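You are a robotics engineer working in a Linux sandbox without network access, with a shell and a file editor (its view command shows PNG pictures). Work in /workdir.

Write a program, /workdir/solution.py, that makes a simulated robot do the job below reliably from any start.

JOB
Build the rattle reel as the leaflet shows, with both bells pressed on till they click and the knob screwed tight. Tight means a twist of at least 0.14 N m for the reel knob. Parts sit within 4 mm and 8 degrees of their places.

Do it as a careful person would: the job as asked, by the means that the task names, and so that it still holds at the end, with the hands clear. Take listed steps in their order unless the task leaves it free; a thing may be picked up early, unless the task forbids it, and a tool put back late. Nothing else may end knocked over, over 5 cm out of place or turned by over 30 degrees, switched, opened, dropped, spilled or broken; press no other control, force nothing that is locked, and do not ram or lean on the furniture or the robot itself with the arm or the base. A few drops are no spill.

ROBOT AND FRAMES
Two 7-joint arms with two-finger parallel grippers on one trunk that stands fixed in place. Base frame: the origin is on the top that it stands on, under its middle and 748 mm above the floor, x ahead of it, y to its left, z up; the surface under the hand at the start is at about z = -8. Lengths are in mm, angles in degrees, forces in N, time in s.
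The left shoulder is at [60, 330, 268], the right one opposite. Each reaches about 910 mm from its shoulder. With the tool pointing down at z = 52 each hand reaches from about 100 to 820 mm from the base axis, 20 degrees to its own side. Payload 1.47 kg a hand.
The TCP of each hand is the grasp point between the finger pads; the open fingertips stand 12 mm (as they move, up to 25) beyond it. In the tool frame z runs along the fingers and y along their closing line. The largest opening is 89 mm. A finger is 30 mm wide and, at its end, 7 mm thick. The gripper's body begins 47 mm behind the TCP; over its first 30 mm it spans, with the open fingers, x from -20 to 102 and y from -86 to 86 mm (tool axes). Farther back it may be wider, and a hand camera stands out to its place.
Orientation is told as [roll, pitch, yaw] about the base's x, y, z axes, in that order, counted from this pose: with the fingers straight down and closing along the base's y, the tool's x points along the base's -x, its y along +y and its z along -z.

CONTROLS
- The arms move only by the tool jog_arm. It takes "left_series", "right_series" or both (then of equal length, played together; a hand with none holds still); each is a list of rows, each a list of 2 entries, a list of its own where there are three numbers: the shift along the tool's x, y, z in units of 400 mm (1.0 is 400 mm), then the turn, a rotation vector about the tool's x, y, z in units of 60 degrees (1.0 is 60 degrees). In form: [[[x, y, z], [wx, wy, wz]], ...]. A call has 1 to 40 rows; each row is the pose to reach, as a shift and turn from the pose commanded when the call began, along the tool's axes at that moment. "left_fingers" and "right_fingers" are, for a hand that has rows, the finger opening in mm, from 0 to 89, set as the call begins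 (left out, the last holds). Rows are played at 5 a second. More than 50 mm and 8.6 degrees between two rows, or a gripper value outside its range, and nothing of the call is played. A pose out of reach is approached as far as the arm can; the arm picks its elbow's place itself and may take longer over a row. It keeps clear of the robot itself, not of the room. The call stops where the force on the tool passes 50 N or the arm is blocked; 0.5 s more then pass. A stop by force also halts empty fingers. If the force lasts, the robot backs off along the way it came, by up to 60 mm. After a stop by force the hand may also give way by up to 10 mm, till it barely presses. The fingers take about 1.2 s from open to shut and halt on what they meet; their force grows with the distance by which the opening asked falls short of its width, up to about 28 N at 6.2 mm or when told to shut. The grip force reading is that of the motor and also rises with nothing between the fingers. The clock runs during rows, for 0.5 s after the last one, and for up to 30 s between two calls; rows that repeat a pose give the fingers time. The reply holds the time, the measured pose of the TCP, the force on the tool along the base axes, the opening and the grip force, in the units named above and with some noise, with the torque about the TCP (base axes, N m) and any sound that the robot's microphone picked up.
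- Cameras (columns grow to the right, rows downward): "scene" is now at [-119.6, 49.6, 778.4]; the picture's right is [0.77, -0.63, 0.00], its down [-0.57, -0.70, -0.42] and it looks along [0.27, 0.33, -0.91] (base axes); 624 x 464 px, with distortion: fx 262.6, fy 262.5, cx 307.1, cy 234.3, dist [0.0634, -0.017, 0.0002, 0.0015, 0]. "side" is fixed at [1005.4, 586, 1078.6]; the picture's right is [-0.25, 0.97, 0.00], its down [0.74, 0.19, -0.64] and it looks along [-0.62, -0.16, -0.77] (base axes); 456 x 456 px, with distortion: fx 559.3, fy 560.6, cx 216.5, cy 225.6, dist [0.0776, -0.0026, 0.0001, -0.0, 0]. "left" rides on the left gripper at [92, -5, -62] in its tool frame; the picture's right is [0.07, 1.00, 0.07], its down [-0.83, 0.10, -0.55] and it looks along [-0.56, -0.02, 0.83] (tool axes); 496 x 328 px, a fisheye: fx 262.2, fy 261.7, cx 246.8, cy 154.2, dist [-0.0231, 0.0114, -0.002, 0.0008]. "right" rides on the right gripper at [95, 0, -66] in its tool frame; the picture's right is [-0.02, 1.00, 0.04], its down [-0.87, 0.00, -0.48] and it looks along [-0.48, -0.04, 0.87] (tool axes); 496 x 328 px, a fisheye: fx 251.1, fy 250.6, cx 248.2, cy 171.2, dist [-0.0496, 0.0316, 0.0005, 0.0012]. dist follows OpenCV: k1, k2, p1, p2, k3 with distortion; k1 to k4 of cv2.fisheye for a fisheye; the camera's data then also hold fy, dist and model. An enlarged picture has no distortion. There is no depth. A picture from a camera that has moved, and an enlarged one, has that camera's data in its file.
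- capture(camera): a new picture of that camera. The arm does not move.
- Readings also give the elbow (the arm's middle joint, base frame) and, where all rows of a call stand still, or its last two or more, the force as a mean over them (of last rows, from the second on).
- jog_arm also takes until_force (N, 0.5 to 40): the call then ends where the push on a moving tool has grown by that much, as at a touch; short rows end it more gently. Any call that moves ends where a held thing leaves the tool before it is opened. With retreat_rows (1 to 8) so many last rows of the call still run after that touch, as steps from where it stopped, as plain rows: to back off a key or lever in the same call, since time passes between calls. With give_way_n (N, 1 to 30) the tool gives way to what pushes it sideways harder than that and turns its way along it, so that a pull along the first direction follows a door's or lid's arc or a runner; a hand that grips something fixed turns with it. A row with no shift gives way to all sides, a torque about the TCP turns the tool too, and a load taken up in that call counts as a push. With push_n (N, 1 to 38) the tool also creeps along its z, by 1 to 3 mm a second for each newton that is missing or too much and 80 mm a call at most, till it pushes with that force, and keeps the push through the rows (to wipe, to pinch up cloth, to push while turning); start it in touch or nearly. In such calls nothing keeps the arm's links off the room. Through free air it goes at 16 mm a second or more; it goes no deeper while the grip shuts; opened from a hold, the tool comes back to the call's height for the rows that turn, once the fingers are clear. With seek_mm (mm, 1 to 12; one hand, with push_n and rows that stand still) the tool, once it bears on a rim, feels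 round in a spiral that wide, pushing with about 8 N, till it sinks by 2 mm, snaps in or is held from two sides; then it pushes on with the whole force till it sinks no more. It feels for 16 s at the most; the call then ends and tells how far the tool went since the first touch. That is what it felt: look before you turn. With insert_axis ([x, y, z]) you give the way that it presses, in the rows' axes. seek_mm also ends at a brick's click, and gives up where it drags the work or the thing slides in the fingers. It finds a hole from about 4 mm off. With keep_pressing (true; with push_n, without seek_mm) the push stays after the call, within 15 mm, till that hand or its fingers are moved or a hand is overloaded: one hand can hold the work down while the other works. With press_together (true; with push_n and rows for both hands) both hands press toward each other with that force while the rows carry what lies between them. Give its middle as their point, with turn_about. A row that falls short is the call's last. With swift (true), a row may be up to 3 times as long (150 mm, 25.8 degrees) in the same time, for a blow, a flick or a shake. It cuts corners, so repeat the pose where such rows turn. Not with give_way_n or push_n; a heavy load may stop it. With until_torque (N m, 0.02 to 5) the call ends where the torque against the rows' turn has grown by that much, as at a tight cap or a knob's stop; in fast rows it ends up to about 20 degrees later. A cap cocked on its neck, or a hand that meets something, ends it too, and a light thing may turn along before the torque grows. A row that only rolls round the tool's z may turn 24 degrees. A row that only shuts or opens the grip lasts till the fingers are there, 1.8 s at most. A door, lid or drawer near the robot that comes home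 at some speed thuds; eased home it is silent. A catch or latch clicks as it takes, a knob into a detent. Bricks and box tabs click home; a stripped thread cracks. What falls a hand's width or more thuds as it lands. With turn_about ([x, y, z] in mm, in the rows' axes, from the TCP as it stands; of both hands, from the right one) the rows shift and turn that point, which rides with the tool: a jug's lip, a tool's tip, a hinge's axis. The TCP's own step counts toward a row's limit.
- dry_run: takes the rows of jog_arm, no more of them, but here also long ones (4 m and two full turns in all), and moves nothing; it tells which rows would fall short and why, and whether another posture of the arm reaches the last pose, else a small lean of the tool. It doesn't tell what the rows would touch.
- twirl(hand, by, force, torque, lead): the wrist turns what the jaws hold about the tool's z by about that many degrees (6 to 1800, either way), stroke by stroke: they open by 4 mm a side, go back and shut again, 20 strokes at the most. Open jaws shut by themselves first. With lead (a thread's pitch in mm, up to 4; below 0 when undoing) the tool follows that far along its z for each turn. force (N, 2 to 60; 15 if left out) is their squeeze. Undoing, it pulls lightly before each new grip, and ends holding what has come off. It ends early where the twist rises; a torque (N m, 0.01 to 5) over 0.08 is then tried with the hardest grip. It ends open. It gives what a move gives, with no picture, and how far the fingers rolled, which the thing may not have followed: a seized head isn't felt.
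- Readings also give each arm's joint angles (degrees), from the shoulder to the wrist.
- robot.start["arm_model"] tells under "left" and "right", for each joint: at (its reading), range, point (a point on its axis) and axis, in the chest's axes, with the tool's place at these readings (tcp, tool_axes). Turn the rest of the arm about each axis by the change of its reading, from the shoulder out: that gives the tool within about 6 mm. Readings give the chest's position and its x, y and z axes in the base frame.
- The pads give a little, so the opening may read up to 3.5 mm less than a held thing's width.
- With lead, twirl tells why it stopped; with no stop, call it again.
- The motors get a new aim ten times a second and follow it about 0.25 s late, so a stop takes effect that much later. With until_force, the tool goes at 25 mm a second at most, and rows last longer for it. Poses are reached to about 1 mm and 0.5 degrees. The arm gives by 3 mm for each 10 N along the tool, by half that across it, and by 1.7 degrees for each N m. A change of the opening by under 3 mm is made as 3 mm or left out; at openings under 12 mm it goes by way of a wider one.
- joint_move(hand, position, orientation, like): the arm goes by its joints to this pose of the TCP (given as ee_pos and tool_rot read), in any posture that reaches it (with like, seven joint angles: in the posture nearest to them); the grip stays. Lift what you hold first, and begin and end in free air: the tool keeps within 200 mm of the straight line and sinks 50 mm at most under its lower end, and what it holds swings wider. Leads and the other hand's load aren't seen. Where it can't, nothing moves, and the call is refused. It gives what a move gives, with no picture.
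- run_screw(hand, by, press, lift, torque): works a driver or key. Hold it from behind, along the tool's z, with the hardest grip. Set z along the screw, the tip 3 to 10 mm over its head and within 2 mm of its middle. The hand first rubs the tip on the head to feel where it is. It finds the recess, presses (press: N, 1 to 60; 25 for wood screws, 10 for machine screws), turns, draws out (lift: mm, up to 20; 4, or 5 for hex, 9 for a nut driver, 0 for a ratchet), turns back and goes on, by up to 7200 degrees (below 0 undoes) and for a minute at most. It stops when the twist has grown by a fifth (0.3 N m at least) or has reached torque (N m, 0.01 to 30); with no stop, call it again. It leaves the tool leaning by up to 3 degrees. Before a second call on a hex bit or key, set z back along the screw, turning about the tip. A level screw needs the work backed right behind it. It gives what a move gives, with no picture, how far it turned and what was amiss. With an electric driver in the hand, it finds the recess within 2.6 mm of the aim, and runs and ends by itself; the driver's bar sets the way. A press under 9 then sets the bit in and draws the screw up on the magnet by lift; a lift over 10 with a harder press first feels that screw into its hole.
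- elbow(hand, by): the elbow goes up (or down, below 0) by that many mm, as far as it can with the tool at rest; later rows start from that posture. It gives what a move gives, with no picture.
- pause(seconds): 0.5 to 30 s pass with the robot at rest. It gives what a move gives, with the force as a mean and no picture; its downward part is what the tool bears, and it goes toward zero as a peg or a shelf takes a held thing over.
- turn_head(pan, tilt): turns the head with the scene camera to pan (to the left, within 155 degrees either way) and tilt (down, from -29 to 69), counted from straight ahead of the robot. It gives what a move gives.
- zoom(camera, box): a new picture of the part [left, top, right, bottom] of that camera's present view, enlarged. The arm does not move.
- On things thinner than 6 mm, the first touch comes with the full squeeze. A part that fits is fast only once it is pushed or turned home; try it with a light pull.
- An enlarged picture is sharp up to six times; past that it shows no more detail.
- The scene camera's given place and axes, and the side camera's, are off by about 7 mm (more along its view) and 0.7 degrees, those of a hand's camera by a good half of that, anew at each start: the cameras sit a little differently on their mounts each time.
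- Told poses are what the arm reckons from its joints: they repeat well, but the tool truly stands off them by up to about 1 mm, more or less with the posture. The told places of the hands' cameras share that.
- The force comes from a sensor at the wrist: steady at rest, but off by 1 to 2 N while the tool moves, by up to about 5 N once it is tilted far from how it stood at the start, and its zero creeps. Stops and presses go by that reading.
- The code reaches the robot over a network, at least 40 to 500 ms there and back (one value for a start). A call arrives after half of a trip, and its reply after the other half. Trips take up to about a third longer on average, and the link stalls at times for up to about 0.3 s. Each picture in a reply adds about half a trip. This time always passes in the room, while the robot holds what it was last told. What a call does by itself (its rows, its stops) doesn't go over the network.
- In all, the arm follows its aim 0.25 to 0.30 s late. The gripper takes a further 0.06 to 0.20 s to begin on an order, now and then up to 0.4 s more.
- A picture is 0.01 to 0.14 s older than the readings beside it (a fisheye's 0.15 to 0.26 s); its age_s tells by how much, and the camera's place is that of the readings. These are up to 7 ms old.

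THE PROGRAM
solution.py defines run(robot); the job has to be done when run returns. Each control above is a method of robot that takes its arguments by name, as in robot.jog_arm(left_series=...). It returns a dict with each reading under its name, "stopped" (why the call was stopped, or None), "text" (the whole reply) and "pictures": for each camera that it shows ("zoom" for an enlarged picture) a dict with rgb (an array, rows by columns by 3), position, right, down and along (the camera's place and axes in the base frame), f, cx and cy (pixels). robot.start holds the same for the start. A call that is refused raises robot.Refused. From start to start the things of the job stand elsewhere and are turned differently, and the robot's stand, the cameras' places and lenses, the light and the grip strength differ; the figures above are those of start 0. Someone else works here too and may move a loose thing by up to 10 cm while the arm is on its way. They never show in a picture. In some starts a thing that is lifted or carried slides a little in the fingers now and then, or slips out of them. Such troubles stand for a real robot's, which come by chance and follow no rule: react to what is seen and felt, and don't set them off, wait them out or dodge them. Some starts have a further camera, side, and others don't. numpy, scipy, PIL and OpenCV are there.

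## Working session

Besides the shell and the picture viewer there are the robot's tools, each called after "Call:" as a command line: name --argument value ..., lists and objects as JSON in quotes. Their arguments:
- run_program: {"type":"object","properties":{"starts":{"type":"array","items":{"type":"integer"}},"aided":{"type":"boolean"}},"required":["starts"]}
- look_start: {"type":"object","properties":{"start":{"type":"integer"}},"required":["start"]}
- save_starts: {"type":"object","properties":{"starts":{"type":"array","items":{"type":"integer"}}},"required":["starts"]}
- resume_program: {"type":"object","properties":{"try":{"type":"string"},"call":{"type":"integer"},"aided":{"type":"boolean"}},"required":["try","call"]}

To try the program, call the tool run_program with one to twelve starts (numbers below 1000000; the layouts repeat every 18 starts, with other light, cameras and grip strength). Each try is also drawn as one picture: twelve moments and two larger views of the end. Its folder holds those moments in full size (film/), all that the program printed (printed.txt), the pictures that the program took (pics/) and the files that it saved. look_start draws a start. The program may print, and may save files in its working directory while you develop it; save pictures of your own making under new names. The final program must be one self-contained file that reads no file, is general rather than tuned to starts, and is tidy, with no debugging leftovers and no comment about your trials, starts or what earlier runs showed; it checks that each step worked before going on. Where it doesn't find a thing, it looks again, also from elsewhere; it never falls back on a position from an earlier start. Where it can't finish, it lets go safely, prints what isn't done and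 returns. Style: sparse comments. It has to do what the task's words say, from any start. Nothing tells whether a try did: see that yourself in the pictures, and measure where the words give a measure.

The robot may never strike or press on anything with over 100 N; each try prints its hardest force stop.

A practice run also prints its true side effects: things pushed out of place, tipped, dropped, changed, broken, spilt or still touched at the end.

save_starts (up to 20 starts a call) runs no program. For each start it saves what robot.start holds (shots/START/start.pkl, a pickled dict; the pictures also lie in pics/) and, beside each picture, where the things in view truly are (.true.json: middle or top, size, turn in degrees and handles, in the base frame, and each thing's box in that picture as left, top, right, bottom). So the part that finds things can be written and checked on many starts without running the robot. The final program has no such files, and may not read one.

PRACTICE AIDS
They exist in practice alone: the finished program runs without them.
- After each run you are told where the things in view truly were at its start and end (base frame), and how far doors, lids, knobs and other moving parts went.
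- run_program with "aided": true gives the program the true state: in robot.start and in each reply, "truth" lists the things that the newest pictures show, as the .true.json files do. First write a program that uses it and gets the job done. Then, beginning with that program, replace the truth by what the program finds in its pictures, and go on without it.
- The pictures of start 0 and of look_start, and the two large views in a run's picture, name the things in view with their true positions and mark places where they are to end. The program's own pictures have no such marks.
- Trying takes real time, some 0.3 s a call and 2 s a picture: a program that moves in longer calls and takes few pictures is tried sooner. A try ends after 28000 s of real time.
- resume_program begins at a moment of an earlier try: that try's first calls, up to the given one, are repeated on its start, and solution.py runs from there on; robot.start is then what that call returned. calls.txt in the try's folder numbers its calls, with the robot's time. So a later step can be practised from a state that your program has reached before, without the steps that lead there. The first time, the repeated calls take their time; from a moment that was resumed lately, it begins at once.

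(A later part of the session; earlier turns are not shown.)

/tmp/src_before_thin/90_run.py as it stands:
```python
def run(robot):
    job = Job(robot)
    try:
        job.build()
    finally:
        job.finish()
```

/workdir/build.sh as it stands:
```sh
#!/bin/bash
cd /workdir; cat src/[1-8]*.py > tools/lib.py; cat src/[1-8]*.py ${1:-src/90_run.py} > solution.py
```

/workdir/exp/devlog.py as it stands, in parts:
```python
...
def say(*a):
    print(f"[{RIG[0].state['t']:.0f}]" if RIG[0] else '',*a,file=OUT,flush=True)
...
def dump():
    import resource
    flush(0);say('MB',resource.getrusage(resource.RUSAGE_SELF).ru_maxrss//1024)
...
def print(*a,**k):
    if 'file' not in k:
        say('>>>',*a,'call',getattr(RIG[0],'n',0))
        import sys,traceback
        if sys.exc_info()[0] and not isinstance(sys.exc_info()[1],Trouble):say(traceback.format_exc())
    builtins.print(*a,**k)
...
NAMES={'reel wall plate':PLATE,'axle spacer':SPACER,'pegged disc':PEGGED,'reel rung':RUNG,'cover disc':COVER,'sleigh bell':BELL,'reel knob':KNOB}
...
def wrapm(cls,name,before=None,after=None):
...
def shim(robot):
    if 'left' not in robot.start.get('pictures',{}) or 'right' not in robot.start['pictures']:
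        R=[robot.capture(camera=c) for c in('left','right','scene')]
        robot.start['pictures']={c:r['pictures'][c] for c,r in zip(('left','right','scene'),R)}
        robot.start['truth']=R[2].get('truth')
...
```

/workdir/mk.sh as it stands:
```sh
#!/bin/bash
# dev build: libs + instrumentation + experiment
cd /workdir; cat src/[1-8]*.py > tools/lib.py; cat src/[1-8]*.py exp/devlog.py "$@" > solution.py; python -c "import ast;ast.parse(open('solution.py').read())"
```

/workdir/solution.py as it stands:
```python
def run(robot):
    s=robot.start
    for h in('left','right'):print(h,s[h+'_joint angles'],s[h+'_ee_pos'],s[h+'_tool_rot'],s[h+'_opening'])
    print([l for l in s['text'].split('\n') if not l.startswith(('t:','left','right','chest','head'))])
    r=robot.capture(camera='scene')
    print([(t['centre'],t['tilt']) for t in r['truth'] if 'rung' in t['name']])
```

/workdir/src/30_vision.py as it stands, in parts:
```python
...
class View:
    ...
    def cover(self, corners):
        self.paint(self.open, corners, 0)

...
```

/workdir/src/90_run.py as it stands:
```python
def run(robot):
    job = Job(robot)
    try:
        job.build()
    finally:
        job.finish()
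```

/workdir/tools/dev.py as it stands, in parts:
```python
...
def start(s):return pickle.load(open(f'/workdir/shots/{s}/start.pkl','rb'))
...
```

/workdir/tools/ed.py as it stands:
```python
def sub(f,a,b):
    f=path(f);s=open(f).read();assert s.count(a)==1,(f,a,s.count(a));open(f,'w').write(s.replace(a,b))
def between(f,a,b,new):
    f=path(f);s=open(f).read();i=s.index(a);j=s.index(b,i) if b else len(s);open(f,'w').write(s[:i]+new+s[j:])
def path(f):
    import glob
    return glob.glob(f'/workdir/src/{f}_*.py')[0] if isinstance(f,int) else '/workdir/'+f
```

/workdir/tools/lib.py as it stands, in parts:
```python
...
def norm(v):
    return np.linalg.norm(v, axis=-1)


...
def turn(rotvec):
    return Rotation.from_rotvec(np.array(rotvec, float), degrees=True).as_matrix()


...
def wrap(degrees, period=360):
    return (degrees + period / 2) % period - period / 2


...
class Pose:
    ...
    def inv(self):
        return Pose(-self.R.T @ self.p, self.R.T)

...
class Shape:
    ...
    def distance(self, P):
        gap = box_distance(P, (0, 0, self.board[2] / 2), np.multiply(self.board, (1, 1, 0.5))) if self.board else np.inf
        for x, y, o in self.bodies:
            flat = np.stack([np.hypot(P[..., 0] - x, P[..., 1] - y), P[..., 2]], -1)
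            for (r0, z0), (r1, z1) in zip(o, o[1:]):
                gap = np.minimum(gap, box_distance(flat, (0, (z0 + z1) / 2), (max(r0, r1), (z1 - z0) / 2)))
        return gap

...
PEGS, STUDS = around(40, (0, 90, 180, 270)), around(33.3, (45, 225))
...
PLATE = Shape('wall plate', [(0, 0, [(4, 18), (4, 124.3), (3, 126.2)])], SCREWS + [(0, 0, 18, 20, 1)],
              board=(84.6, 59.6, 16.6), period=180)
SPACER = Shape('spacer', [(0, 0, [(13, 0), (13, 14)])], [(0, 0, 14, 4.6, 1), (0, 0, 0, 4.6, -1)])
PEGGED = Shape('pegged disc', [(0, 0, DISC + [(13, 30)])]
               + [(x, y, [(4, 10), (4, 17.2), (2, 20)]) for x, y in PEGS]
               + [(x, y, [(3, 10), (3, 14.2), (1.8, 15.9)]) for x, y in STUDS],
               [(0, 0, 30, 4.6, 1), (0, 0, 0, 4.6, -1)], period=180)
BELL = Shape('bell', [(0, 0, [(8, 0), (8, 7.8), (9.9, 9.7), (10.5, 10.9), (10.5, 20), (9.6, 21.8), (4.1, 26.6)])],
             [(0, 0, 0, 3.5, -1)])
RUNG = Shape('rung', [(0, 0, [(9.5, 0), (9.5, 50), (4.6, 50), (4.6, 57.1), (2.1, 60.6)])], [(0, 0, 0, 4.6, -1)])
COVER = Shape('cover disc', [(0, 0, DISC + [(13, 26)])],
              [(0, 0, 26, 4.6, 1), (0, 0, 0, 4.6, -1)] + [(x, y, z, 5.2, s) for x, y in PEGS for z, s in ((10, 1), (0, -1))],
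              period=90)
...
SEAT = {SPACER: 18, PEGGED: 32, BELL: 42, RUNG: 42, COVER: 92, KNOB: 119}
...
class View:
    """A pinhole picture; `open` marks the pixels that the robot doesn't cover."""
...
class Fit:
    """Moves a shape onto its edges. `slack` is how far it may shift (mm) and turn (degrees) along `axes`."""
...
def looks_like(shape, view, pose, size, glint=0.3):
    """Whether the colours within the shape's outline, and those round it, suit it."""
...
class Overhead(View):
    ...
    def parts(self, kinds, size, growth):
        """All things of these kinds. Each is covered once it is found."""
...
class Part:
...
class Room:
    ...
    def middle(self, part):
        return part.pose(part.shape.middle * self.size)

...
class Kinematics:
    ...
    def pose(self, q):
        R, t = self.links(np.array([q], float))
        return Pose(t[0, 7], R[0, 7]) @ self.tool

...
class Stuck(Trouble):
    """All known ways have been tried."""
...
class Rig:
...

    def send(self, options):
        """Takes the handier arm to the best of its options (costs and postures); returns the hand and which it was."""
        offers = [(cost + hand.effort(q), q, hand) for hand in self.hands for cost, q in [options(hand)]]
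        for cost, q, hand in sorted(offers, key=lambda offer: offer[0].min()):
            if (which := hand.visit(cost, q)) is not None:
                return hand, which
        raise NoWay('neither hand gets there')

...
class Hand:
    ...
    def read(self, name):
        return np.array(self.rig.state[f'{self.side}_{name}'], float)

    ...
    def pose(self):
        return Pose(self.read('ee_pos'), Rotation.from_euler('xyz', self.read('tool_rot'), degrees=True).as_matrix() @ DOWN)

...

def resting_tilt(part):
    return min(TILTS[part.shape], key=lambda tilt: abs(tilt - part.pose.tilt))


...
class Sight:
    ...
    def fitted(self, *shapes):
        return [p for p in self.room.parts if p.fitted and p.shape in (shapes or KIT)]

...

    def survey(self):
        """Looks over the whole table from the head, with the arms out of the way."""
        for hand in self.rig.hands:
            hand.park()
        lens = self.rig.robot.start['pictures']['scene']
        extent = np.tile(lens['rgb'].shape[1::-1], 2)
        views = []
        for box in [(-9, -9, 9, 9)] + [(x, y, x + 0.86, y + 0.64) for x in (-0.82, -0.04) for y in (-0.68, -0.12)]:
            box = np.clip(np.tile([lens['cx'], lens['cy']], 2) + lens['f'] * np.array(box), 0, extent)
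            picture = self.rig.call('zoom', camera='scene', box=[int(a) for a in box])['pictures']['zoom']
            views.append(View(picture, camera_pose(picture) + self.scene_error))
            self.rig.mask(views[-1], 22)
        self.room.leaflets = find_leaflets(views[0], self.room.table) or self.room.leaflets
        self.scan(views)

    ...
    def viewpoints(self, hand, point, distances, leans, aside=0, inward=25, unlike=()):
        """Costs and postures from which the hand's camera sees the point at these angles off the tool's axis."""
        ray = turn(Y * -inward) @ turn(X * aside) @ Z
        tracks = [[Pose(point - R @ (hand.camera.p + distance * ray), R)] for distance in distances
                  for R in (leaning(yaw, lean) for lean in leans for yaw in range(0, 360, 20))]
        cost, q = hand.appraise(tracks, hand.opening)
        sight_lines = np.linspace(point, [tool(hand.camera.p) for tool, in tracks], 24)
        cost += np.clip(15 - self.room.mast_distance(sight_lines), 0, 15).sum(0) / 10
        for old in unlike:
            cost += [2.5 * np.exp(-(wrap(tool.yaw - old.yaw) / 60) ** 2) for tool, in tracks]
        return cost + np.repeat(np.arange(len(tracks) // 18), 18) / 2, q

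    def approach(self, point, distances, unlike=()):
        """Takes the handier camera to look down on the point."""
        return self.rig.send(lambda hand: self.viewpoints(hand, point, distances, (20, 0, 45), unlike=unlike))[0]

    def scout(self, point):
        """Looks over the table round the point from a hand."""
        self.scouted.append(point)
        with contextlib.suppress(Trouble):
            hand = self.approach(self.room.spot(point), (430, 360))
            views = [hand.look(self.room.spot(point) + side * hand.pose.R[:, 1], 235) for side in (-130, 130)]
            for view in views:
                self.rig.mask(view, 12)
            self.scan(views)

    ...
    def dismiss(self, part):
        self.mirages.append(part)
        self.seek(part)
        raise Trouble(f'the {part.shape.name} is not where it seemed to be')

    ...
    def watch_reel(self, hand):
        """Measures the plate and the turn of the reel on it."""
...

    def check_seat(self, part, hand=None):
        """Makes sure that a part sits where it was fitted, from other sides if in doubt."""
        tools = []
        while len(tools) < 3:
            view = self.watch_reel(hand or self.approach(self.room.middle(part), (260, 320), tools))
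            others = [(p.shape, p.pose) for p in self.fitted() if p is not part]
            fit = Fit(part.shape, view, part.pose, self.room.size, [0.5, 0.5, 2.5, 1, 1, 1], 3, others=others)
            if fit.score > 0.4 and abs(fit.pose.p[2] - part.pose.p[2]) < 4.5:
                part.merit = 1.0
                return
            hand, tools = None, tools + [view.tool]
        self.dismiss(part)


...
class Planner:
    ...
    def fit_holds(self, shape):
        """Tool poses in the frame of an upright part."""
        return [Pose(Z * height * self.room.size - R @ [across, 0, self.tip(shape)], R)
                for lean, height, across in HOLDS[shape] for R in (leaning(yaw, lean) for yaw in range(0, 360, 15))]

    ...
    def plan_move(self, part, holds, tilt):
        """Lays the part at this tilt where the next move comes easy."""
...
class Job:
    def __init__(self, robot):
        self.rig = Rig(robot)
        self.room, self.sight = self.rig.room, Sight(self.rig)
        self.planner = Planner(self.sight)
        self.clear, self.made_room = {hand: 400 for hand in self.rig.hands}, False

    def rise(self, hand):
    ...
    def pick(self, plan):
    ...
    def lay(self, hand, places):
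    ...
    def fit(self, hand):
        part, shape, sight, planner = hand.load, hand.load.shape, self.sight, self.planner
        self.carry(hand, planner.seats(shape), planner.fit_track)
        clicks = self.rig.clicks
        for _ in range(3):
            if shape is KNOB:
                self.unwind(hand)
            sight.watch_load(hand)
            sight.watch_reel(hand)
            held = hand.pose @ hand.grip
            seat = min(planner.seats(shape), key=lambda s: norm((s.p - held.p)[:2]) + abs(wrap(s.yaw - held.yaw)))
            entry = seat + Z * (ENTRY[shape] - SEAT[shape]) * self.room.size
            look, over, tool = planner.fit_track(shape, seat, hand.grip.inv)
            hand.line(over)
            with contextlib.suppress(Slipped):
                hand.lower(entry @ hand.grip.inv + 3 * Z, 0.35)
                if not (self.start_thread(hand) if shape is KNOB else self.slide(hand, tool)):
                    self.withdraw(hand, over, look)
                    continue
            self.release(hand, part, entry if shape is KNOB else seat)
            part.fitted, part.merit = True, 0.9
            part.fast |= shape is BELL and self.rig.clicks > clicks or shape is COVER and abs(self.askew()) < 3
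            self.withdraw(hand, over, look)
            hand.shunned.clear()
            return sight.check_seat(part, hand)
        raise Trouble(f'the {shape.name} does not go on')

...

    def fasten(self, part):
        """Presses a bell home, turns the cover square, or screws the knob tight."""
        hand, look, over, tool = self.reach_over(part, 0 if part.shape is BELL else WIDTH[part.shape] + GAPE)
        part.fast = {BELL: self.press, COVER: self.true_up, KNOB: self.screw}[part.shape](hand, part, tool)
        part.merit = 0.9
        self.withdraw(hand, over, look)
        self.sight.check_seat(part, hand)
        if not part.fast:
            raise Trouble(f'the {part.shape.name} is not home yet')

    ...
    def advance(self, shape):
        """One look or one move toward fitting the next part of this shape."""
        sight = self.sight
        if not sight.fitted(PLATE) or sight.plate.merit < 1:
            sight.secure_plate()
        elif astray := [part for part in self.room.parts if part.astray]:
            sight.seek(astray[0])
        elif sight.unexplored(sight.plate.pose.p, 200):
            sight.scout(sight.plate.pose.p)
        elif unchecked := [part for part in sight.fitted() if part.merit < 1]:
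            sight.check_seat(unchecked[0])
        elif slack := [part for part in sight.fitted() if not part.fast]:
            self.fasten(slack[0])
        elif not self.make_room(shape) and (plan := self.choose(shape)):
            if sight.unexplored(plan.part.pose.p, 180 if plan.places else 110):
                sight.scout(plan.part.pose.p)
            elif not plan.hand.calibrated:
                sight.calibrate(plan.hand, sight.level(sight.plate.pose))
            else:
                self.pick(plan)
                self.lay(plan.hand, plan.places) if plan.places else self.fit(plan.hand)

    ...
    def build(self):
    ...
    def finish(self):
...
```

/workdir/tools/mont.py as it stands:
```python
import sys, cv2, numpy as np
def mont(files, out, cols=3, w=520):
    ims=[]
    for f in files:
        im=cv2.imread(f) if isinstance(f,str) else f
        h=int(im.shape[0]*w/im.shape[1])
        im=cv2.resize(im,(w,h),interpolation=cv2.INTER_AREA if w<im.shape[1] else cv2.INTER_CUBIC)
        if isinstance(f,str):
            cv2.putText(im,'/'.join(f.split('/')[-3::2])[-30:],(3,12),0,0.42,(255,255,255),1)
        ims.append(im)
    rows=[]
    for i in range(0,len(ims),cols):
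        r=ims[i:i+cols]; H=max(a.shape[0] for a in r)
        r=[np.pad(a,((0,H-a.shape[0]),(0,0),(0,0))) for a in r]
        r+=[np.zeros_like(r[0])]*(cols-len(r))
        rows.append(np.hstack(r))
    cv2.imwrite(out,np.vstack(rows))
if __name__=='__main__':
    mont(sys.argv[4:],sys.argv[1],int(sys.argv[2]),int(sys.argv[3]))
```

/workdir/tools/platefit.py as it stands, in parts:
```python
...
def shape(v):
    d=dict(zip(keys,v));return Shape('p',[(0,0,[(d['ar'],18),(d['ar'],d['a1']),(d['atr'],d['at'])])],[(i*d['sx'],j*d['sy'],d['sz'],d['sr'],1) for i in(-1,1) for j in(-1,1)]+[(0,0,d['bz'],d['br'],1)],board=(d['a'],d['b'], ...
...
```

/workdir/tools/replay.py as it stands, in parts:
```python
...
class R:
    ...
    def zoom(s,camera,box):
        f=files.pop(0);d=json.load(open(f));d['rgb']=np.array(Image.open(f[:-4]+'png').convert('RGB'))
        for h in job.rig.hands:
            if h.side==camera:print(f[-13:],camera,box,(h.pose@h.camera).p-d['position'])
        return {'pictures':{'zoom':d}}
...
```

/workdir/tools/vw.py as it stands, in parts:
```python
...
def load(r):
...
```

Call:
resume_program --try "043_start267" --call 359 --aided true

```text
start 267: the program ran to its end; ended at 669 s after 1 calls; force stops 0; side effects: reel rung2 is still touched; picture: runs/046_start267/film.png
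truly, at the start (base frame, mm): reel wall plate middle [248.0, -8.0, 53.0], turned -89.0 degrees; axle spacer middle [343.0, 40.0, 0.0], turned 132.0 degrees; pegged disc middle [95.0, 200.0, 7.0], turned -28.0 degrees; reel rung middle [443.0, -183.0, 22.0], turned 56.0 degrees; reel rung middle [430.0, -108.0, 22.0], turned -36.0 degrees; reel rung middle [122.0, -62.0, 22.0], turned -19.0 degrees; reel rung middle [382.0, -10.0, 22.0], turned 118.0 degrees; cover disc middle [386.0, 248.0, 5.0], turned -21.0 degrees; sleigh bell middle [292.0, 101.0, 3.0], turned -36.0 degrees; sleigh bell middle [167.0, -179.0, 3.0], turned 64.0 degrees; reel knob middle [393.0, 75.0, 3.0], turned 164.0 degrees; reel leaflet middle [588.0, -80.0, 127.0], turned -91.0 degrees
truly, at the end (base frame, mm): reel wall plate middle [247.0, -8.0, 53.0], turned -89.0 degrees; pegged disc middle [246.0, -7.0, 38.0], turned -100.0 degrees; reel rung middle [240.0, -45.0, 62.0], turned -27.0 degrees; reel rung middle [430.0, -108.0, 22.0], turned -36.0 degrees; reel rung middle [254.0, 32.0, 218.0], turned -164.0 degrees; reel rung middle [209.0, -1.0, 62.0], turned 153.0 degrees; cover disc middle [386.0, 248.0, 5.0], turned -21.0 degrees; sleigh bell middle [228.0, 18.0, 46.0], turned 13.0 degrees; sleigh bell middle [265.0, -33.0, 46.0], turned -31.0 degrees; reel knob middle [393.0, 75.0, 3.0], turned 164.0 degrees; reel leaflet middle [588.0, -80.0, 127.0], turned -91.0 degrees
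left [53.7, -22.9, 3.1, 137.3, 1.1, 65.5, 91.1] [252.8, 32.5, 240.1] [0.0, 0.2, -145.0] 18.0
right [-136.5, 11.2, 49.6, 55.0, -6.6, 129.9, -129.0] [12.0, -710.6, 516.8] [-8.1, 9.9, -142.0] 10.1
[]
[([240.0, -45.0, 62.0], 0), ([430.0, -108.0, 22.0], 0), ([254.0, 32.0, 218.0], 0), ([209.0, -1.0, 62.0], 0)]
```

Call:
resume_program --try "043_start267" --call 360 --aided true

```text
start 267: the program ran to its end; ended at 670 s after 1 calls; force stops 0; side effects: reel rung2 is still touched; picture: runs/047_start267/film.png
truly, at the start (base frame, mm): reel wall plate middle [248.0, -8.0, 53.0], turned -89.0 degrees; axle spacer middle [343.0, 40.0, 0.0], turned 132.0 degrees; pegged disc middle [95.0, 200.0, 7.0], turned -28.0 degrees; reel rung middle [443.0, -183.0, 22.0], turned 56.0 degrees; reel rung middle [430.0, -108.0, 22.0], turned -36.0 degrees; reel rung middle [122.0, -62.0, 22.0], turned -19.0 degrees; reel rung middle [382.0, -10.0, 22.0], turned 118.0 degrees; cover disc middle [386.0, 248.0, 5.0], turned -21.0 degrees; sleigh bell middle [292.0, 101.0, 3.0], turned -36.0 degrees; sleigh bell middle [167.0, -179.0, 3.0], turned 64.0 degrees; reel knob middle [393.0, 75.0, 3.0], turned 164.0 degrees; reel leaflet middle [588.0, -80.0, 127.0], turned -91.0 degrees
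truly, at the end (base frame, mm): reel wall plate middle [247.0, -8.0, 53.0], turned -89.0 degrees; pegged disc middle [246.0, -7.0, 38.0], turned -100.0 degrees; reel rung middle [240.0, -45.0, 62.0], turned -27.0 degrees; reel rung middle [430.0, -108.0, 22.0], turned -36.0 degrees; reel rung middle [254.0, 32.0, 158.0], turned -164.0 degrees; reel rung middle [209.0, -1.0, 62.0], turned 153.0 degrees; cover disc middle [386.0, 248.0, 5.0], turned -21.0 degrees; sleigh bell middle [228.0, 18.0, 46.0], turned 13.0 degrees; sleigh bell middle [265.0, -33.0, 46.0], turned -31.0 degrees; reel knob middle [393.0, 75.0, 3.0], turned 164.0 degrees; reel leaflet middle [588.0, -80.0, 127.0], turned -91.0 degrees
left [53.1, -19.0, 3.9, 144.2, 1.3, 54.6, 90.9] [253.2, 31.9, 180.6] [0.1, 0.2, -145.1] 18.0
right [-136.5, 11.2, 49.6, 55.0, -6.6, 129.9, -129.0] [12.0, -710.6, 516.8] [-8.1, 9.9, -142.0] 10.1
[]
[([240.0, -45.0, 62.0], 0), ([430.0, -108.0, 22.0], 0), ([254.0, 32.0, 159.0], 0), ([209.0, -1.0, 62.0], 0)]
```

```bash
cd /workdir && cp solution.py exp/probe.py; ./build.sh; python3 tools/mont.py /tmp/b.png 3 430 runs/043_start267/pics/{352,407,420}_zoom.png
```

```text
(no output)
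```

View /tmp/b.png

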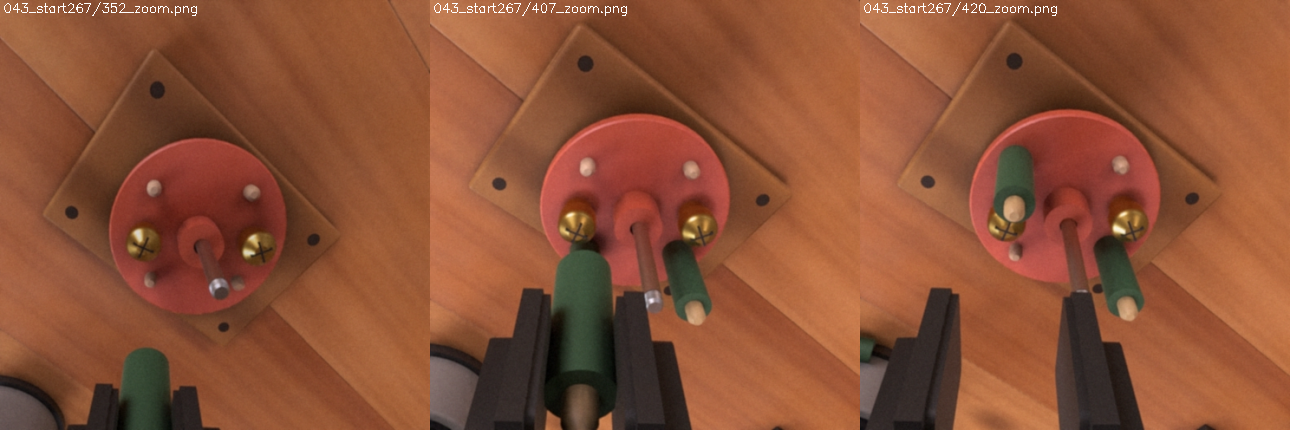

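```bash
cd /workdir; sed -n 361,377p runs/043_start267/calls.txt | tr '\n' ';'; cp exp/probe.py solution.py
```

```text
361 670.3 s zoom;362 670.5 s zoom;363 672.5 s jog_arm;364 673.5 s jog_arm;365 678.1 s jog_arm;366 679.1 s jog_arm;367 680.1 s jog_arm;368 681.1 s jog_arm;369 682.1 s jog_arm;370 684.3 s jog_arm;371 686.1 s jog_arm;372 687.5 s jog_arm;373 690.5 s jog_arm;374 691.5 s jog_arm;375 691.5 s zoom;376 693.8 s jog_arm;377 696.3 s joint_move;
```

Call:
resume_program --try "043_start267" --call 370 --aided true

```text
start 267: the program ran to its end; ended at 684 s after 1 calls; force stops 0; side effects: reel rung2 is still touched; picture: runs/048_start267/film.png
truly, at the start (base frame, mm): reel wall plate middle [248.0, -8.0, 53.0], turned -89.0 degrees; axle spacer middle [343.0, 40.0, 0.0], turned 132.0 degrees; pegged disc middle [95.0, 200.0, 7.0], turned -28.0 degrees; reel rung middle [443.0, -183.0, 22.0], turned 56.0 degrees; reel rung middle [430.0, -108.0, 22.0], turned -36.0 degrees; reel rung middle [122.0, -62.0, 22.0], turned -19.0 degrees; reel rung middle [382.0, -10.0, 22.0], turned 118.0 degrees; cover disc middle [386.0, 248.0, 5.0], turned -21.0 degrees; sleigh bell middle [292.0, 101.0, 3.0], turned -36.0 degrees; sleigh bell middle [167.0, -179.0, 3.0], turned 64.0 degrees; reel knob middle [393.0, 75.0, 3.0], turned 164.0 degrees; reel leaflet middle [588.0, -80.0, 127.0], turned -91.0 degrees
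truly, at the end (base frame, mm): reel wall plate middle [247.0, -8.0, 53.0], turned -89.0 degrees; pegged disc middle [247.0, -7.0, 38.0], turned -100.0 degrees; reel rung middle [240.0, -44.0, 62.0], turned -27.0 degrees; reel rung middle [430.0, -108.0, 22.0], turned -36.0 degrees; reel rung middle [254.0, 31.0, 68.0], turned -164.0 degrees; reel rung middle [209.0, 0.0, 62.0], turned 152.0 degrees; cover disc middle [386.0, 248.0, 5.0], turned -21.0 degrees; sleigh bell middle [229.0, 19.0, 45.0], turned 13.0 degrees; sleigh bell middle [265.0, -33.0, 46.0], turned -31.0 degrees; reel knob middle [393.0, 75.0, 3.0], turned 164.0 degrees; reel leaflet middle [588.0, -80.0, 127.0], turned -91.0 degrees; decoy wing middle [173.0, -394.0, 5.0], turned -124.0 degrees
left [52.1, -7.6, 5.0, 150.9, 1.7, 36.8, 90.5] [253.3, 31.3, 90.1] [-0.1, -0.3, -145.1] 18.0
right [-136.5, 11.2, 49.6, 55.0, -6.6, 129.9, -129.0] [12.0, -710.6, 516.8] [-8.1, 9.9, -142.0] 10.1
[]
[([240.0, -44.0, 62.0], 1), ([430.0, -108.0, 22.0], 0), ([254.0, 31.0, 68.0], 0), ([209.0, 0.0, 62.0], 1)]
```

Call:
resume_program --try "043_start267" --call 372 --aided true

```text
start 267: the program ran to its end; ended at 688 s after 1 calls; force stops 0; side effects: the hand isn't clear of reel rung2; picture: runs/049_start267/film.png
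truly, at the start (base frame, mm): reel wall plate middle [248.0, -8.0, 53.0], turned -89.0 degrees; axle spacer middle [343.0, 40.0, 0.0], turned 132.0 degrees; pegged disc middle [95.0, 200.0, 7.0], turned -28.0 degrees; reel rung middle [443.0, -183.0, 22.0], turned 56.0 degrees; reel rung middle [430.0, -108.0, 22.0], turned -36.0 degrees; reel rung middle [122.0, -62.0, 22.0], turned -19.0 degrees; reel rung middle [382.0, -10.0, 22.0], turned 118.0 degrees; cover disc middle [386.0, 248.0, 5.0], turned -21.0 degrees; sleigh bell middle [292.0, 101.0, 3.0], turned -36.0 degrees; sleigh bell middle [167.0, -179.0, 3.0], turned 64.0 degrees; reel knob middle [393.0, 75.0, 3.0], turned 164.0 degrees; reel leaflet middle [588.0, -80.0, 127.0], turned -91.0 degrees
truly, at the end (base frame, mm): reel wall plate middle [247.0, -7.0, 53.0], turned -89.0 degrees; pegged disc middle [248.0, -7.0, 38.0], turned -98.0 degrees; reel rung middle [242.0, -44.0, 62.0], turned -25.0 degrees; reel rung middle [430.0, -108.0, 22.0], turned -36.0 degrees; reel rung middle [253.0, 31.0, 62.0], turned -164.0 degrees; reel rung middle [42.0, 43.0, 2.0], turned 22.0 degrees; cover disc middle [386.0, 248.0, 5.0], turned -21.0 degrees; sleigh bell middle [229.0, 18.0, 46.0], turned 15.0 degrees; sleigh bell middle [267.0, -32.0, 46.0], turned -29.0 degrees; reel knob middle [393.0, 75.0, 3.0], turned 164.0 degrees; reel leaflet middle [588.0, -80.0, 127.0], turned -91.0 degrees; decoy wing middle [173.0, -394.0, 5.0], turned -124.0 degrees
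left [52.0, -6.6, 5.1, 151.2, 1.5, 35.5, 90.7] [253.1, 31.6, 83.5] [-0.2, -0.3, -145.1] 26.8
right [-136.5, 11.2, 49.6, 55.0, -6.6, 129.9, -129.0] [11.8, -710.6, 516.8] [-8.1, 9.9, -142.0] 10.1
[]
[([242.0, -44.0, 62.0], 0), ([430.0, -108.0, 22.0], 0), ([253.0, 31.0, 62.0], 0), ([42.0, 43.0, 2.0], 90)]
```

Call:
resume_program --try "043_start267" --call 371 --aided true

```text
start 267: the program ran to its end; ended at 686 s after 1 calls; force stops 0; side effects: reel rung2 is still touched; picture: runs/050_start267/film.png
truly, at the start (base frame, mm): reel wall plate middle [248.0, -8.0, 53.0], turned -89.0 degrees; axle spacer middle [343.0, 40.0, 0.0], turned 132.0 degrees; pegged disc middle [95.0, 200.0, 7.0], turned -28.0 degrees; reel rung middle [443.0, -183.0, 22.0], turned 56.0 degrees; reel rung middle [430.0, -108.0, 22.0], turned -36.0 degrees; reel rung middle [122.0, -62.0, 22.0], turned -19.0 degrees; reel rung middle [382.0, -10.0, 22.0], turned 118.0 degrees; cover disc middle [386.0, 248.0, 5.0], turned -21.0 degrees; sleigh bell middle [292.0, 101.0, 3.0], turned -36.0 degrees; sleigh bell middle [167.0, -179.0, 3.0], turned 64.0 degrees; reel knob middle [393.0, 75.0, 3.0], turned 164.0 degrees; reel leaflet middle [588.0, -80.0, 127.0], turned -91.0 degrees
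truly, at the end (base frame, mm): reel wall plate middle [247.0, -7.0, 53.0], turned -89.0 degrees; pegged disc middle [248.0, -7.0, 38.0], turned -98.0 degrees; reel rung middle [242.0, -44.0, 62.0], turned -25.0 degrees; reel rung middle [430.0, -108.0, 22.0], turned -36.0 degrees; reel rung middle [254.0, 31.0, 62.0], turned -164.0 degrees; reel rung middle [42.0, 43.0, 2.0], turned 22.0 degrees; cover disc middle [386.0, 248.0, 5.0], turned -21.0 degrees; sleigh bell middle [229.0, 18.0, 46.0], turned 15.0 degrees; sleigh bell middle [267.0, -32.0, 46.0], turned -29.0 degrees; reel knob middle [393.0, 75.0, 3.0], turned 164.0 degrees; reel leaflet middle [588.0, -80.0, 127.0], turned -91.0 degrees; decoy wing middle [173.0, -394.0, 5.0], turned -124.0 degrees
left [52.0, -6.6, 5.1, 151.2, 1.5, 35.5, 90.7] [253.1, 31.6, 83.5] [-0.2, -0.3, -145.1] 18.0
right [-136.5, 11.2, 49.6, 55.0, -6.6, 129.9, -129.0] [12.0, -710.7, 516.8] [-8.1, 9.9, -142.0] 10.1
[]
[([242.0, -44.0, 62.0], 0), ([430.0, -108.0, 22.0], 0), ([254.0, 31.0, 62.0], 1), ([42.0, 43.0, 2.0], 90)]
```

```bash
cd /workdir && ./build.sh
```

```text
(no output)
```

```bash
cd /workdir; cat exp/res2.py; cat > /tmp/tseat.py <<'E'
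import sys,re,glob,pickle,collections;sys.path.insert(0,'/workdir/tools')
import numpy as np,cv2
cv2.setNumThreads(1)
from lib import *
from multiprocessing import Pool
def one(d):
    out=[]
    try:txt=open(d+'out.txt').read();f=open(d+'views.pkl','rb')
    except Exception:return out
    V=[]
    while 1:
        try:V.append(pickle.load(f))
        except Exception:break
    ids=[int(k) for k in re.findall(r'seated v (\d+) (?:rung|bell|pegged)',txt)]
    for i in ids:
        w=V[i]
        R=[m for m in w['marks'] if m[0]=='reel'];P=[m for m in w['marks'] if m[0]=='wall plate']
        T=[t for t in w['truth'] or [] if t['name']=='pegged disc']
        if not R or not T:continue
        m=max(R[:3],key=lambda m:m[3]);disc=Pose(m[4],m[5]);size=m[6];plate=Pose(P[0][4],P[0][5])
        if abs(wrap(disc.yaw-T[0]['yaw'],180))>45:disc=disc@Pose(R=turn(Z*90))
        v=View(dict(rgb=cv2.imdecode(w['rgb'],1),f=w['f'],cx=w['c'][0],cy=w['c'][1]),Pose(*w['cam']));v.open=np.float32(cv2.imdecode(w['open'],0)>0)
        seats=[(s,Pose(disc(np.array([x,y,10])*size))) for s,L in((RUNG,PEGS),(BELL,STUDS)) for x,y in L]
        TT=[t for u in V[max(0,i-1):i+1] for t in u['truth'] or[]][::-1]
        there=[any(t['name'].endswith(s.name) and norm(p(s.middle*size)-t['centre'])<7 for t in TT) for s,p in seats]
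        for (s,p),yes in zip(seats,there):
            others=[(PLATE,plate),(PEGGED,disc)]+[o for o,y in zip(seats,there) if y and o[1] is not p]
            g=Fit(s,v,p,size,[0.5,0.5,2.5,1,1,1],3,others=others)
            out.append((s.name,yes,g.score,len(g.points),g.pose.p[2]-p.p[2],looks_like(s,v,g.pose,size,0),d[14:-1],i))
    return out
if __name__=='__main__':
    R=sum(Pool(2).map(one,sorted(glob.glob('/workdir/runs/0[2-4]*/'))),[]);pickle.dump(R,open('/tmp/seat.pkl','wb'))
    for n in('rung','bell'):
        for y in(True,False):
            L=sorted([r for r in R if r[:2]==(n,y)],key=lambda r:r[2]*(1 if y else -1));a=np.array([r[2:6] for r in L],float)
            print(n,y,len(L),'score',np.percentile(a[:,0],[0,1,5,50,95,99,100]).round(2),'n',np.percentile(a[:,1],[0,5,50]),'pass',((a[:,0]>.4)&(abs(a[:,2])<4.5)).mean().round(3),'colour',a[:,3].mean().round(2))
            print('   ',[(round(float(r[2]),2),r[3],round(float(r[4]),1),r[6],r[7]) for r in L[:5]])
E
time OMP_NUM_THREADS=1 OPENBLAS_NUM_THREADS=1 python3 /tmp/tseat.py
```

```text
def run(robot):
    import traceback
    shim(robot)
    job=Job(robot)
    try:job.build();job.finish()
    except Exception:say(traceback.format_exc());print('CRASH')
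    say('END cpu',time.process_time(),'calls',job.rig.n);dump()
rung True 390 score [0.67 0.72 0.73 0.79 0.84 0.86 0.86] n [ 58.  92. 154.] pass 1.0 colour 0.98
    [(0.67, 137, -1.6, '033_start155', 87), (0.7, 67, -0.3, '024_start220', 95), (0.7, 105, -0.2, '021_start89', 70), (0.71, 95, -0.2, '033_start157', 67), (0.72, 137, -0.5, '028_start124', 72)]
rung False 1130 score [0.   0.01 0.02 0.06 0.1  0.12 0.24] n [ 13.    47.45 147.  ] pass 0.0 colour 0.0
    [(0.24, 106, 0.3, '021_start62', 48), (0.18, 102, -0.5, '033_start155', 48), (0.16, 41, -0.5, '021_start62', 61), (0.15, 125, -1.5, '021_start68', 66), (0.13, 134, -0.1, '035_start179', 71)]
bell True 568 score [0.   0.12 0.35 0.52 0.68 0.72 0.79] n [ 0.   40.35 54.  ] pass 0.9 colour 0.79
    [(0.0, 0, 0.0, '022_start43', 66), (0.0, 2, 0.0, '041_start248', 56), (0.0, 16, 0.0, '035_start179', 56), (0.04, 5, 0.3, '028_start121', 57), (0.05, 6, 0.6, '021_start66', 53)]
bell False 192 score [0.   0.   0.   0.04 0.14 0.17 0.26] n [ 0.   5.2 58. ] pass 0.0 colour 0.36
    [(0.26, 58, -0.6, '020_start46', 36), (0.18, 60, 0.5, '033_start160', 31), (0.17, 61, 0.6, '033_start153', 34), (0.17, 7, 1.2, '033_start160', 44), (0.17, 61, -0.3, '035_start178', 25)]
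real	0m27.913s
user	0m50.375s
sys	0m0.696s
```

```bash
cd /workdir && python3 - <<'E'
import sys;sys.path.insert(0,'tools')
from ed import *
between(70,'    def check_seat(self',None,'''    def sits(self, view, part):
        others = [(p.shape, p.pose) for p in self.fitted() if p is not part]
        fit = Fit(part.shape, view, part.pose, self.room.size, [0.5, 0.5, 2.5, 1, 1, 1], 3, others=others)
        return fit.score > (0.3 if part.shape is BELL and part.fast else 0.4) and abs(fit.pose.p[2] - part.pose.p[2]) < 4.5

    def doubt(self, *shapes):
        for part in self.fitted(*shapes):
            part.merit = 0.9

    def check_seat(self, part, hand=None):
        """Makes sure that a part sits where it was fitted, from up to three sides. Each view serves all parts in doubt."""
        tools, leans = [], ASLANT if part.shape is RUNG and self.fitted(COVER) else STEEP
        while part.merit < 1:
            if len(tools) == 3:
                self.dismiss(part)
            view = self.watch_reel(hand or self.approach(self.room.middle(part), (260, 320), tools, leans, exact=True))
            for other in self.fitted():
                if other.merit < 1 and self.sits(view, other):
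                    other.merit = 1.0
            hand, tools = None, tools + [view.tool]

''')
between(70,'    def approach(self','    def scout(self','''    def approach(self, point, distances, unlike=(), leans=STEEP, exact=False):
        """Takes the handier camera to look at the point; with `exact` it has to be a calibrated one."""
        hands = [hand for hand in self.rig.hands if hand.calibrated or not exact]
        return self.rig.send(lambda hand: self.viewpoints(hand, point, distances, leans, unlike=unlike), hands)[0]

''')
sub(70,'''        for old in unlike:
''','''        for cover in self.fitted(COVER) if leans is ASLANT else ():
            cost += np.clip(8 - COVER.distance(cover.pose.inv(sight_lines)), 0, 8).sum(0) / 3
        for old in unlike:
''')
sub(70,'''

def resting_tilt''','''
# The tool's leans for looking down on a thing, and in under the cover.
STEEP, ASLANT = (20, 0, 45), (-25, -15, 70)


def resting_tilt''')
sub(60,'def send(self, options):','def send(self, options, hands=None):')
sub(60,'for hand in self.hands for cost, q in','for hand in hands or self.hands for cost, q in')
sub(80,'''        self.clear, self.made_room = {hand: 400 for hand in self.rig.hands}, False
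''','''        self.clear = {hand: 400 for hand in self.rig.hands}
        self.made_room, self.reopened = False, False
''')
sub(80,'''        clicks = self.rig.clicks
        for _ in range(3):
''','''        if shape is RUNG:  # a push on the reel can unseat what is on it
            sight.doubt(BELL, RUNG)
        elif shape is COVER and not self.reopened:
            sight.doubt(RUNG)
        clicks = self.rig.clicks
        for _ in range(3):
''')
sub(80,'''    def fasten(self, part):''','''    def take_off(self, cover):
        """Lays the cover aside again, to get at a bare peg."""
        cover.fitted, cover.fast, self.reopened = False, False, True
        plan = self.planner.plan_move(cover, self.planner.fit_holds(COVER), 0)
        if plan.cost == np.inf:
            raise Stuck('the cover cannot be laid aside')
        self.pick(plan)
        self.sight.doubt(BELL, RUNG)
        self.lay(plan.hand, plan.places)

    def fasten(self, part):''')
sub(80,'''        elif slack := ''','''        elif shape is RUNG and (covers := [p for p in self.room.parts if p.shape is COVER and sight.on_axle(p)]):
            self.take_off(covers[0])
        elif slack := ''')
sub(70,'''    def survey(self):''','''    def on_axle(self, part):
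        return norm((part.pose.p - self.plate.pose.p)[:2]) < 8

    def survey(self):''')
E
cat > exp/res3.py <<'E'
GHOST=True
def _sits(s,r,v,p):
    m=v.marks[-1];say('   sits v',v.id,p.shape.name,p.pose.p.round(),r,'%.2f n %d dz %.1f'%(m[3],len(m[2]),m[4][2]-m[7][2]))
wrapm(Sight,'sits',after=_sits)
def run(robot):
    import traceback
    shim(robot)
    job=Job(robot);sg,room=job.sight,job.room;f=sg.survey
    def seeded():
        sg.survey=f;f();T=robot.capture(camera='scene')['truth']
        t=[t for t in T if t['name']=='reel wall plate'][0];s=(t['size'][0]+t['size'][1])/290
        plate=Part(PLATE,Pose(np.r_[t['centre'][:2],t['foot_top_z'][0]],turn(Z*t['yaw'])),.9);plate.fitted=True
        room.size,room.table=s,plate.pose.p[2]
        room.parts[:]=[plate]+[p for p in room.parts if norm(p.pose.p-plate.pose.p)>110 and p.pose.tilt<45]
        d=[t for t in T if t['name']=='pegged disc'][0];D=Pose(plate.pose.p,turn(Z*d['yaw']))
        for sh,L in((SPACER,[(0,0)]),(PEGGED,[(0,0)]),(BELL,STUDS),(RUNG,PEGS),(COVER,[(0,0)])):
            for x,y in L:
                p=Part(sh,D@Pose(np.array([x,y,SEAT[sh]])*s));p.fitted=p.fast=True
                if sh not in(RUNG,COVER) or sh is RUNG and norm(p.pose.p[:2]-[209,-4])<12 or any(NAMES.get(t['name']) is sh and norm(room.middle(p)-t['centre'])<9 for t in T+robot.start['truth']):room.parts.append(p)
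        say('seeded',[(p.shape.name,p.fitted) for p in room.parts]);sg.doubt(RUNG)
    sg.survey=seeded
    try:job.build();job.finish()
    except Exception:say(traceback.format_exc());print('CRASH')
    say('END cpu',time.process_time(),'calls',job.rig.n);dump()
E
cat >> exp/devlog.py <<'E'
def _sits(s,r,v,p):
    m=v.marks[-1];say('   sits v',v.id,p.shape.name,'UNDER'*(p.shape is RUNG and bool(s.fitted(COVER))),p.pose.p.round(),r,'%.2f n %d dz %.1f'%(m[3],len(m[2]),m[4][2]-m[7][2]))
wrapm(Sight,'sits',after=_sits)
E
sed -i 1,4d exp/res3.py; ./mk.sh exp/res3.py; python3 - <<'E'
import glob
R='/workdir/runs/043_start267'
z=[l.split() for l in open(R+'/calls.txt') if 'zoom' in l]
print([(l[0],p[-12:-9]) for l,p in zip(z,sorted(glob.glob(R+'/pics/*zoom.png')))][-16:])
E
```

```text
[('405', '452'), ('408', '455'), ('411', '458'), ('417', '464'), ('420', '467'), ('421', '468'), ('434', '482'), ('437', '485'), ('450', '498'), ('454', '502'), ('459', '508'), ('463', '512'), ('464', '513'), ('485', '534'), ('488', '538'), ('554', '606')]
```

```bash
cd /workdir && ls && cat exp/res3.py && cat mk.sh build.sh && wc -l src/*
```

```text
build.sh
exp
mk.sh
pics
runs
shots
solution.py
src
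start0
tmp
tools
def run(robot):
    import traceback
    shim(robot)
    job=Job(robot);sg,room=job.sight,job.room;f=sg.survey
    def seeded():
        sg.survey=f;f();T=robot.capture(camera='scene')['truth']
        t=[t for t in T if t['name']=='reel wall plate'][0];s=(t['size'][0]+t['size'][1])/290
        plate=Part(PLATE,Pose(np.r_[t['centre'][:2],t['foot_top_z'][0]],turn(Z*t['yaw'])),.9);plate.fitted=True
        room.size,room.table=s,plate.pose.p[2]
        room.parts[:]=[plate]+[p for p in room.parts if norm(p.pose.p-plate.pose.p)>110 and p.pose.tilt<45]
        d=[t for t in T if t['name']=='pegged disc'][0];D=Pose(plate.pose.p,turn(Z*d['yaw']))
        for sh,L in((SPACER,[(0,0)]),(PEGGED,[(0,0)]),(BELL,STUDS),(RUNG,PEGS),(COVER,[(0,0)])):
            for x,y in L:
                p=Part(sh,D@Pose(np.array([x,y,SEAT[sh]])*s));p.fitted=p.fast=True
                if sh not in(RUNG,COVER) or sh is RUNG and norm(p.pose.p[:2]-[209,-4])<12 or any(NAMES.get(t['name']) is sh and norm(room.middle(p)-t['centre'])<9 for t in T+robot.start['truth']):room.parts.append(p)
        say('seeded',[(p.shape.name,p.fitted) for p in room.parts]);sg.doubt(RUNG)
    sg.survey=seeded
    try:job.build();job.finish()
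    except Exception:say(traceback.format_exc());print('CRASH')
    say('END cpu',time.process_time(),'calls',job.rig.n);dump()
#!/bin/bash
# dev build: libs + instrumentation + experiment
cd /workdir; cat src/[1-8]*.py > tools/lib.py; cat src/[1-8]*.py exp/devlog.py "$@" > solution.py; python -c "import ast;ast.parse(open('solution.py').read())"
#!/bin/bash
cd /workdir; cat src/[1-8]*.py > tools/lib.py; cat src/[1-8]*.py ${1:-src/90_run.py} > solution.py
   114 src/10_geom.py
   133 src/20_shapes.py
   155 src/30_vision.py
   166 src/40_finding.py
    68 src/45_room.py
    90 src/50_arm.py
   326 src/60_hand.py
   399 src/70_sight.py
   537 src/80_job.py
     6 src/90_run.py
  1994 total
```

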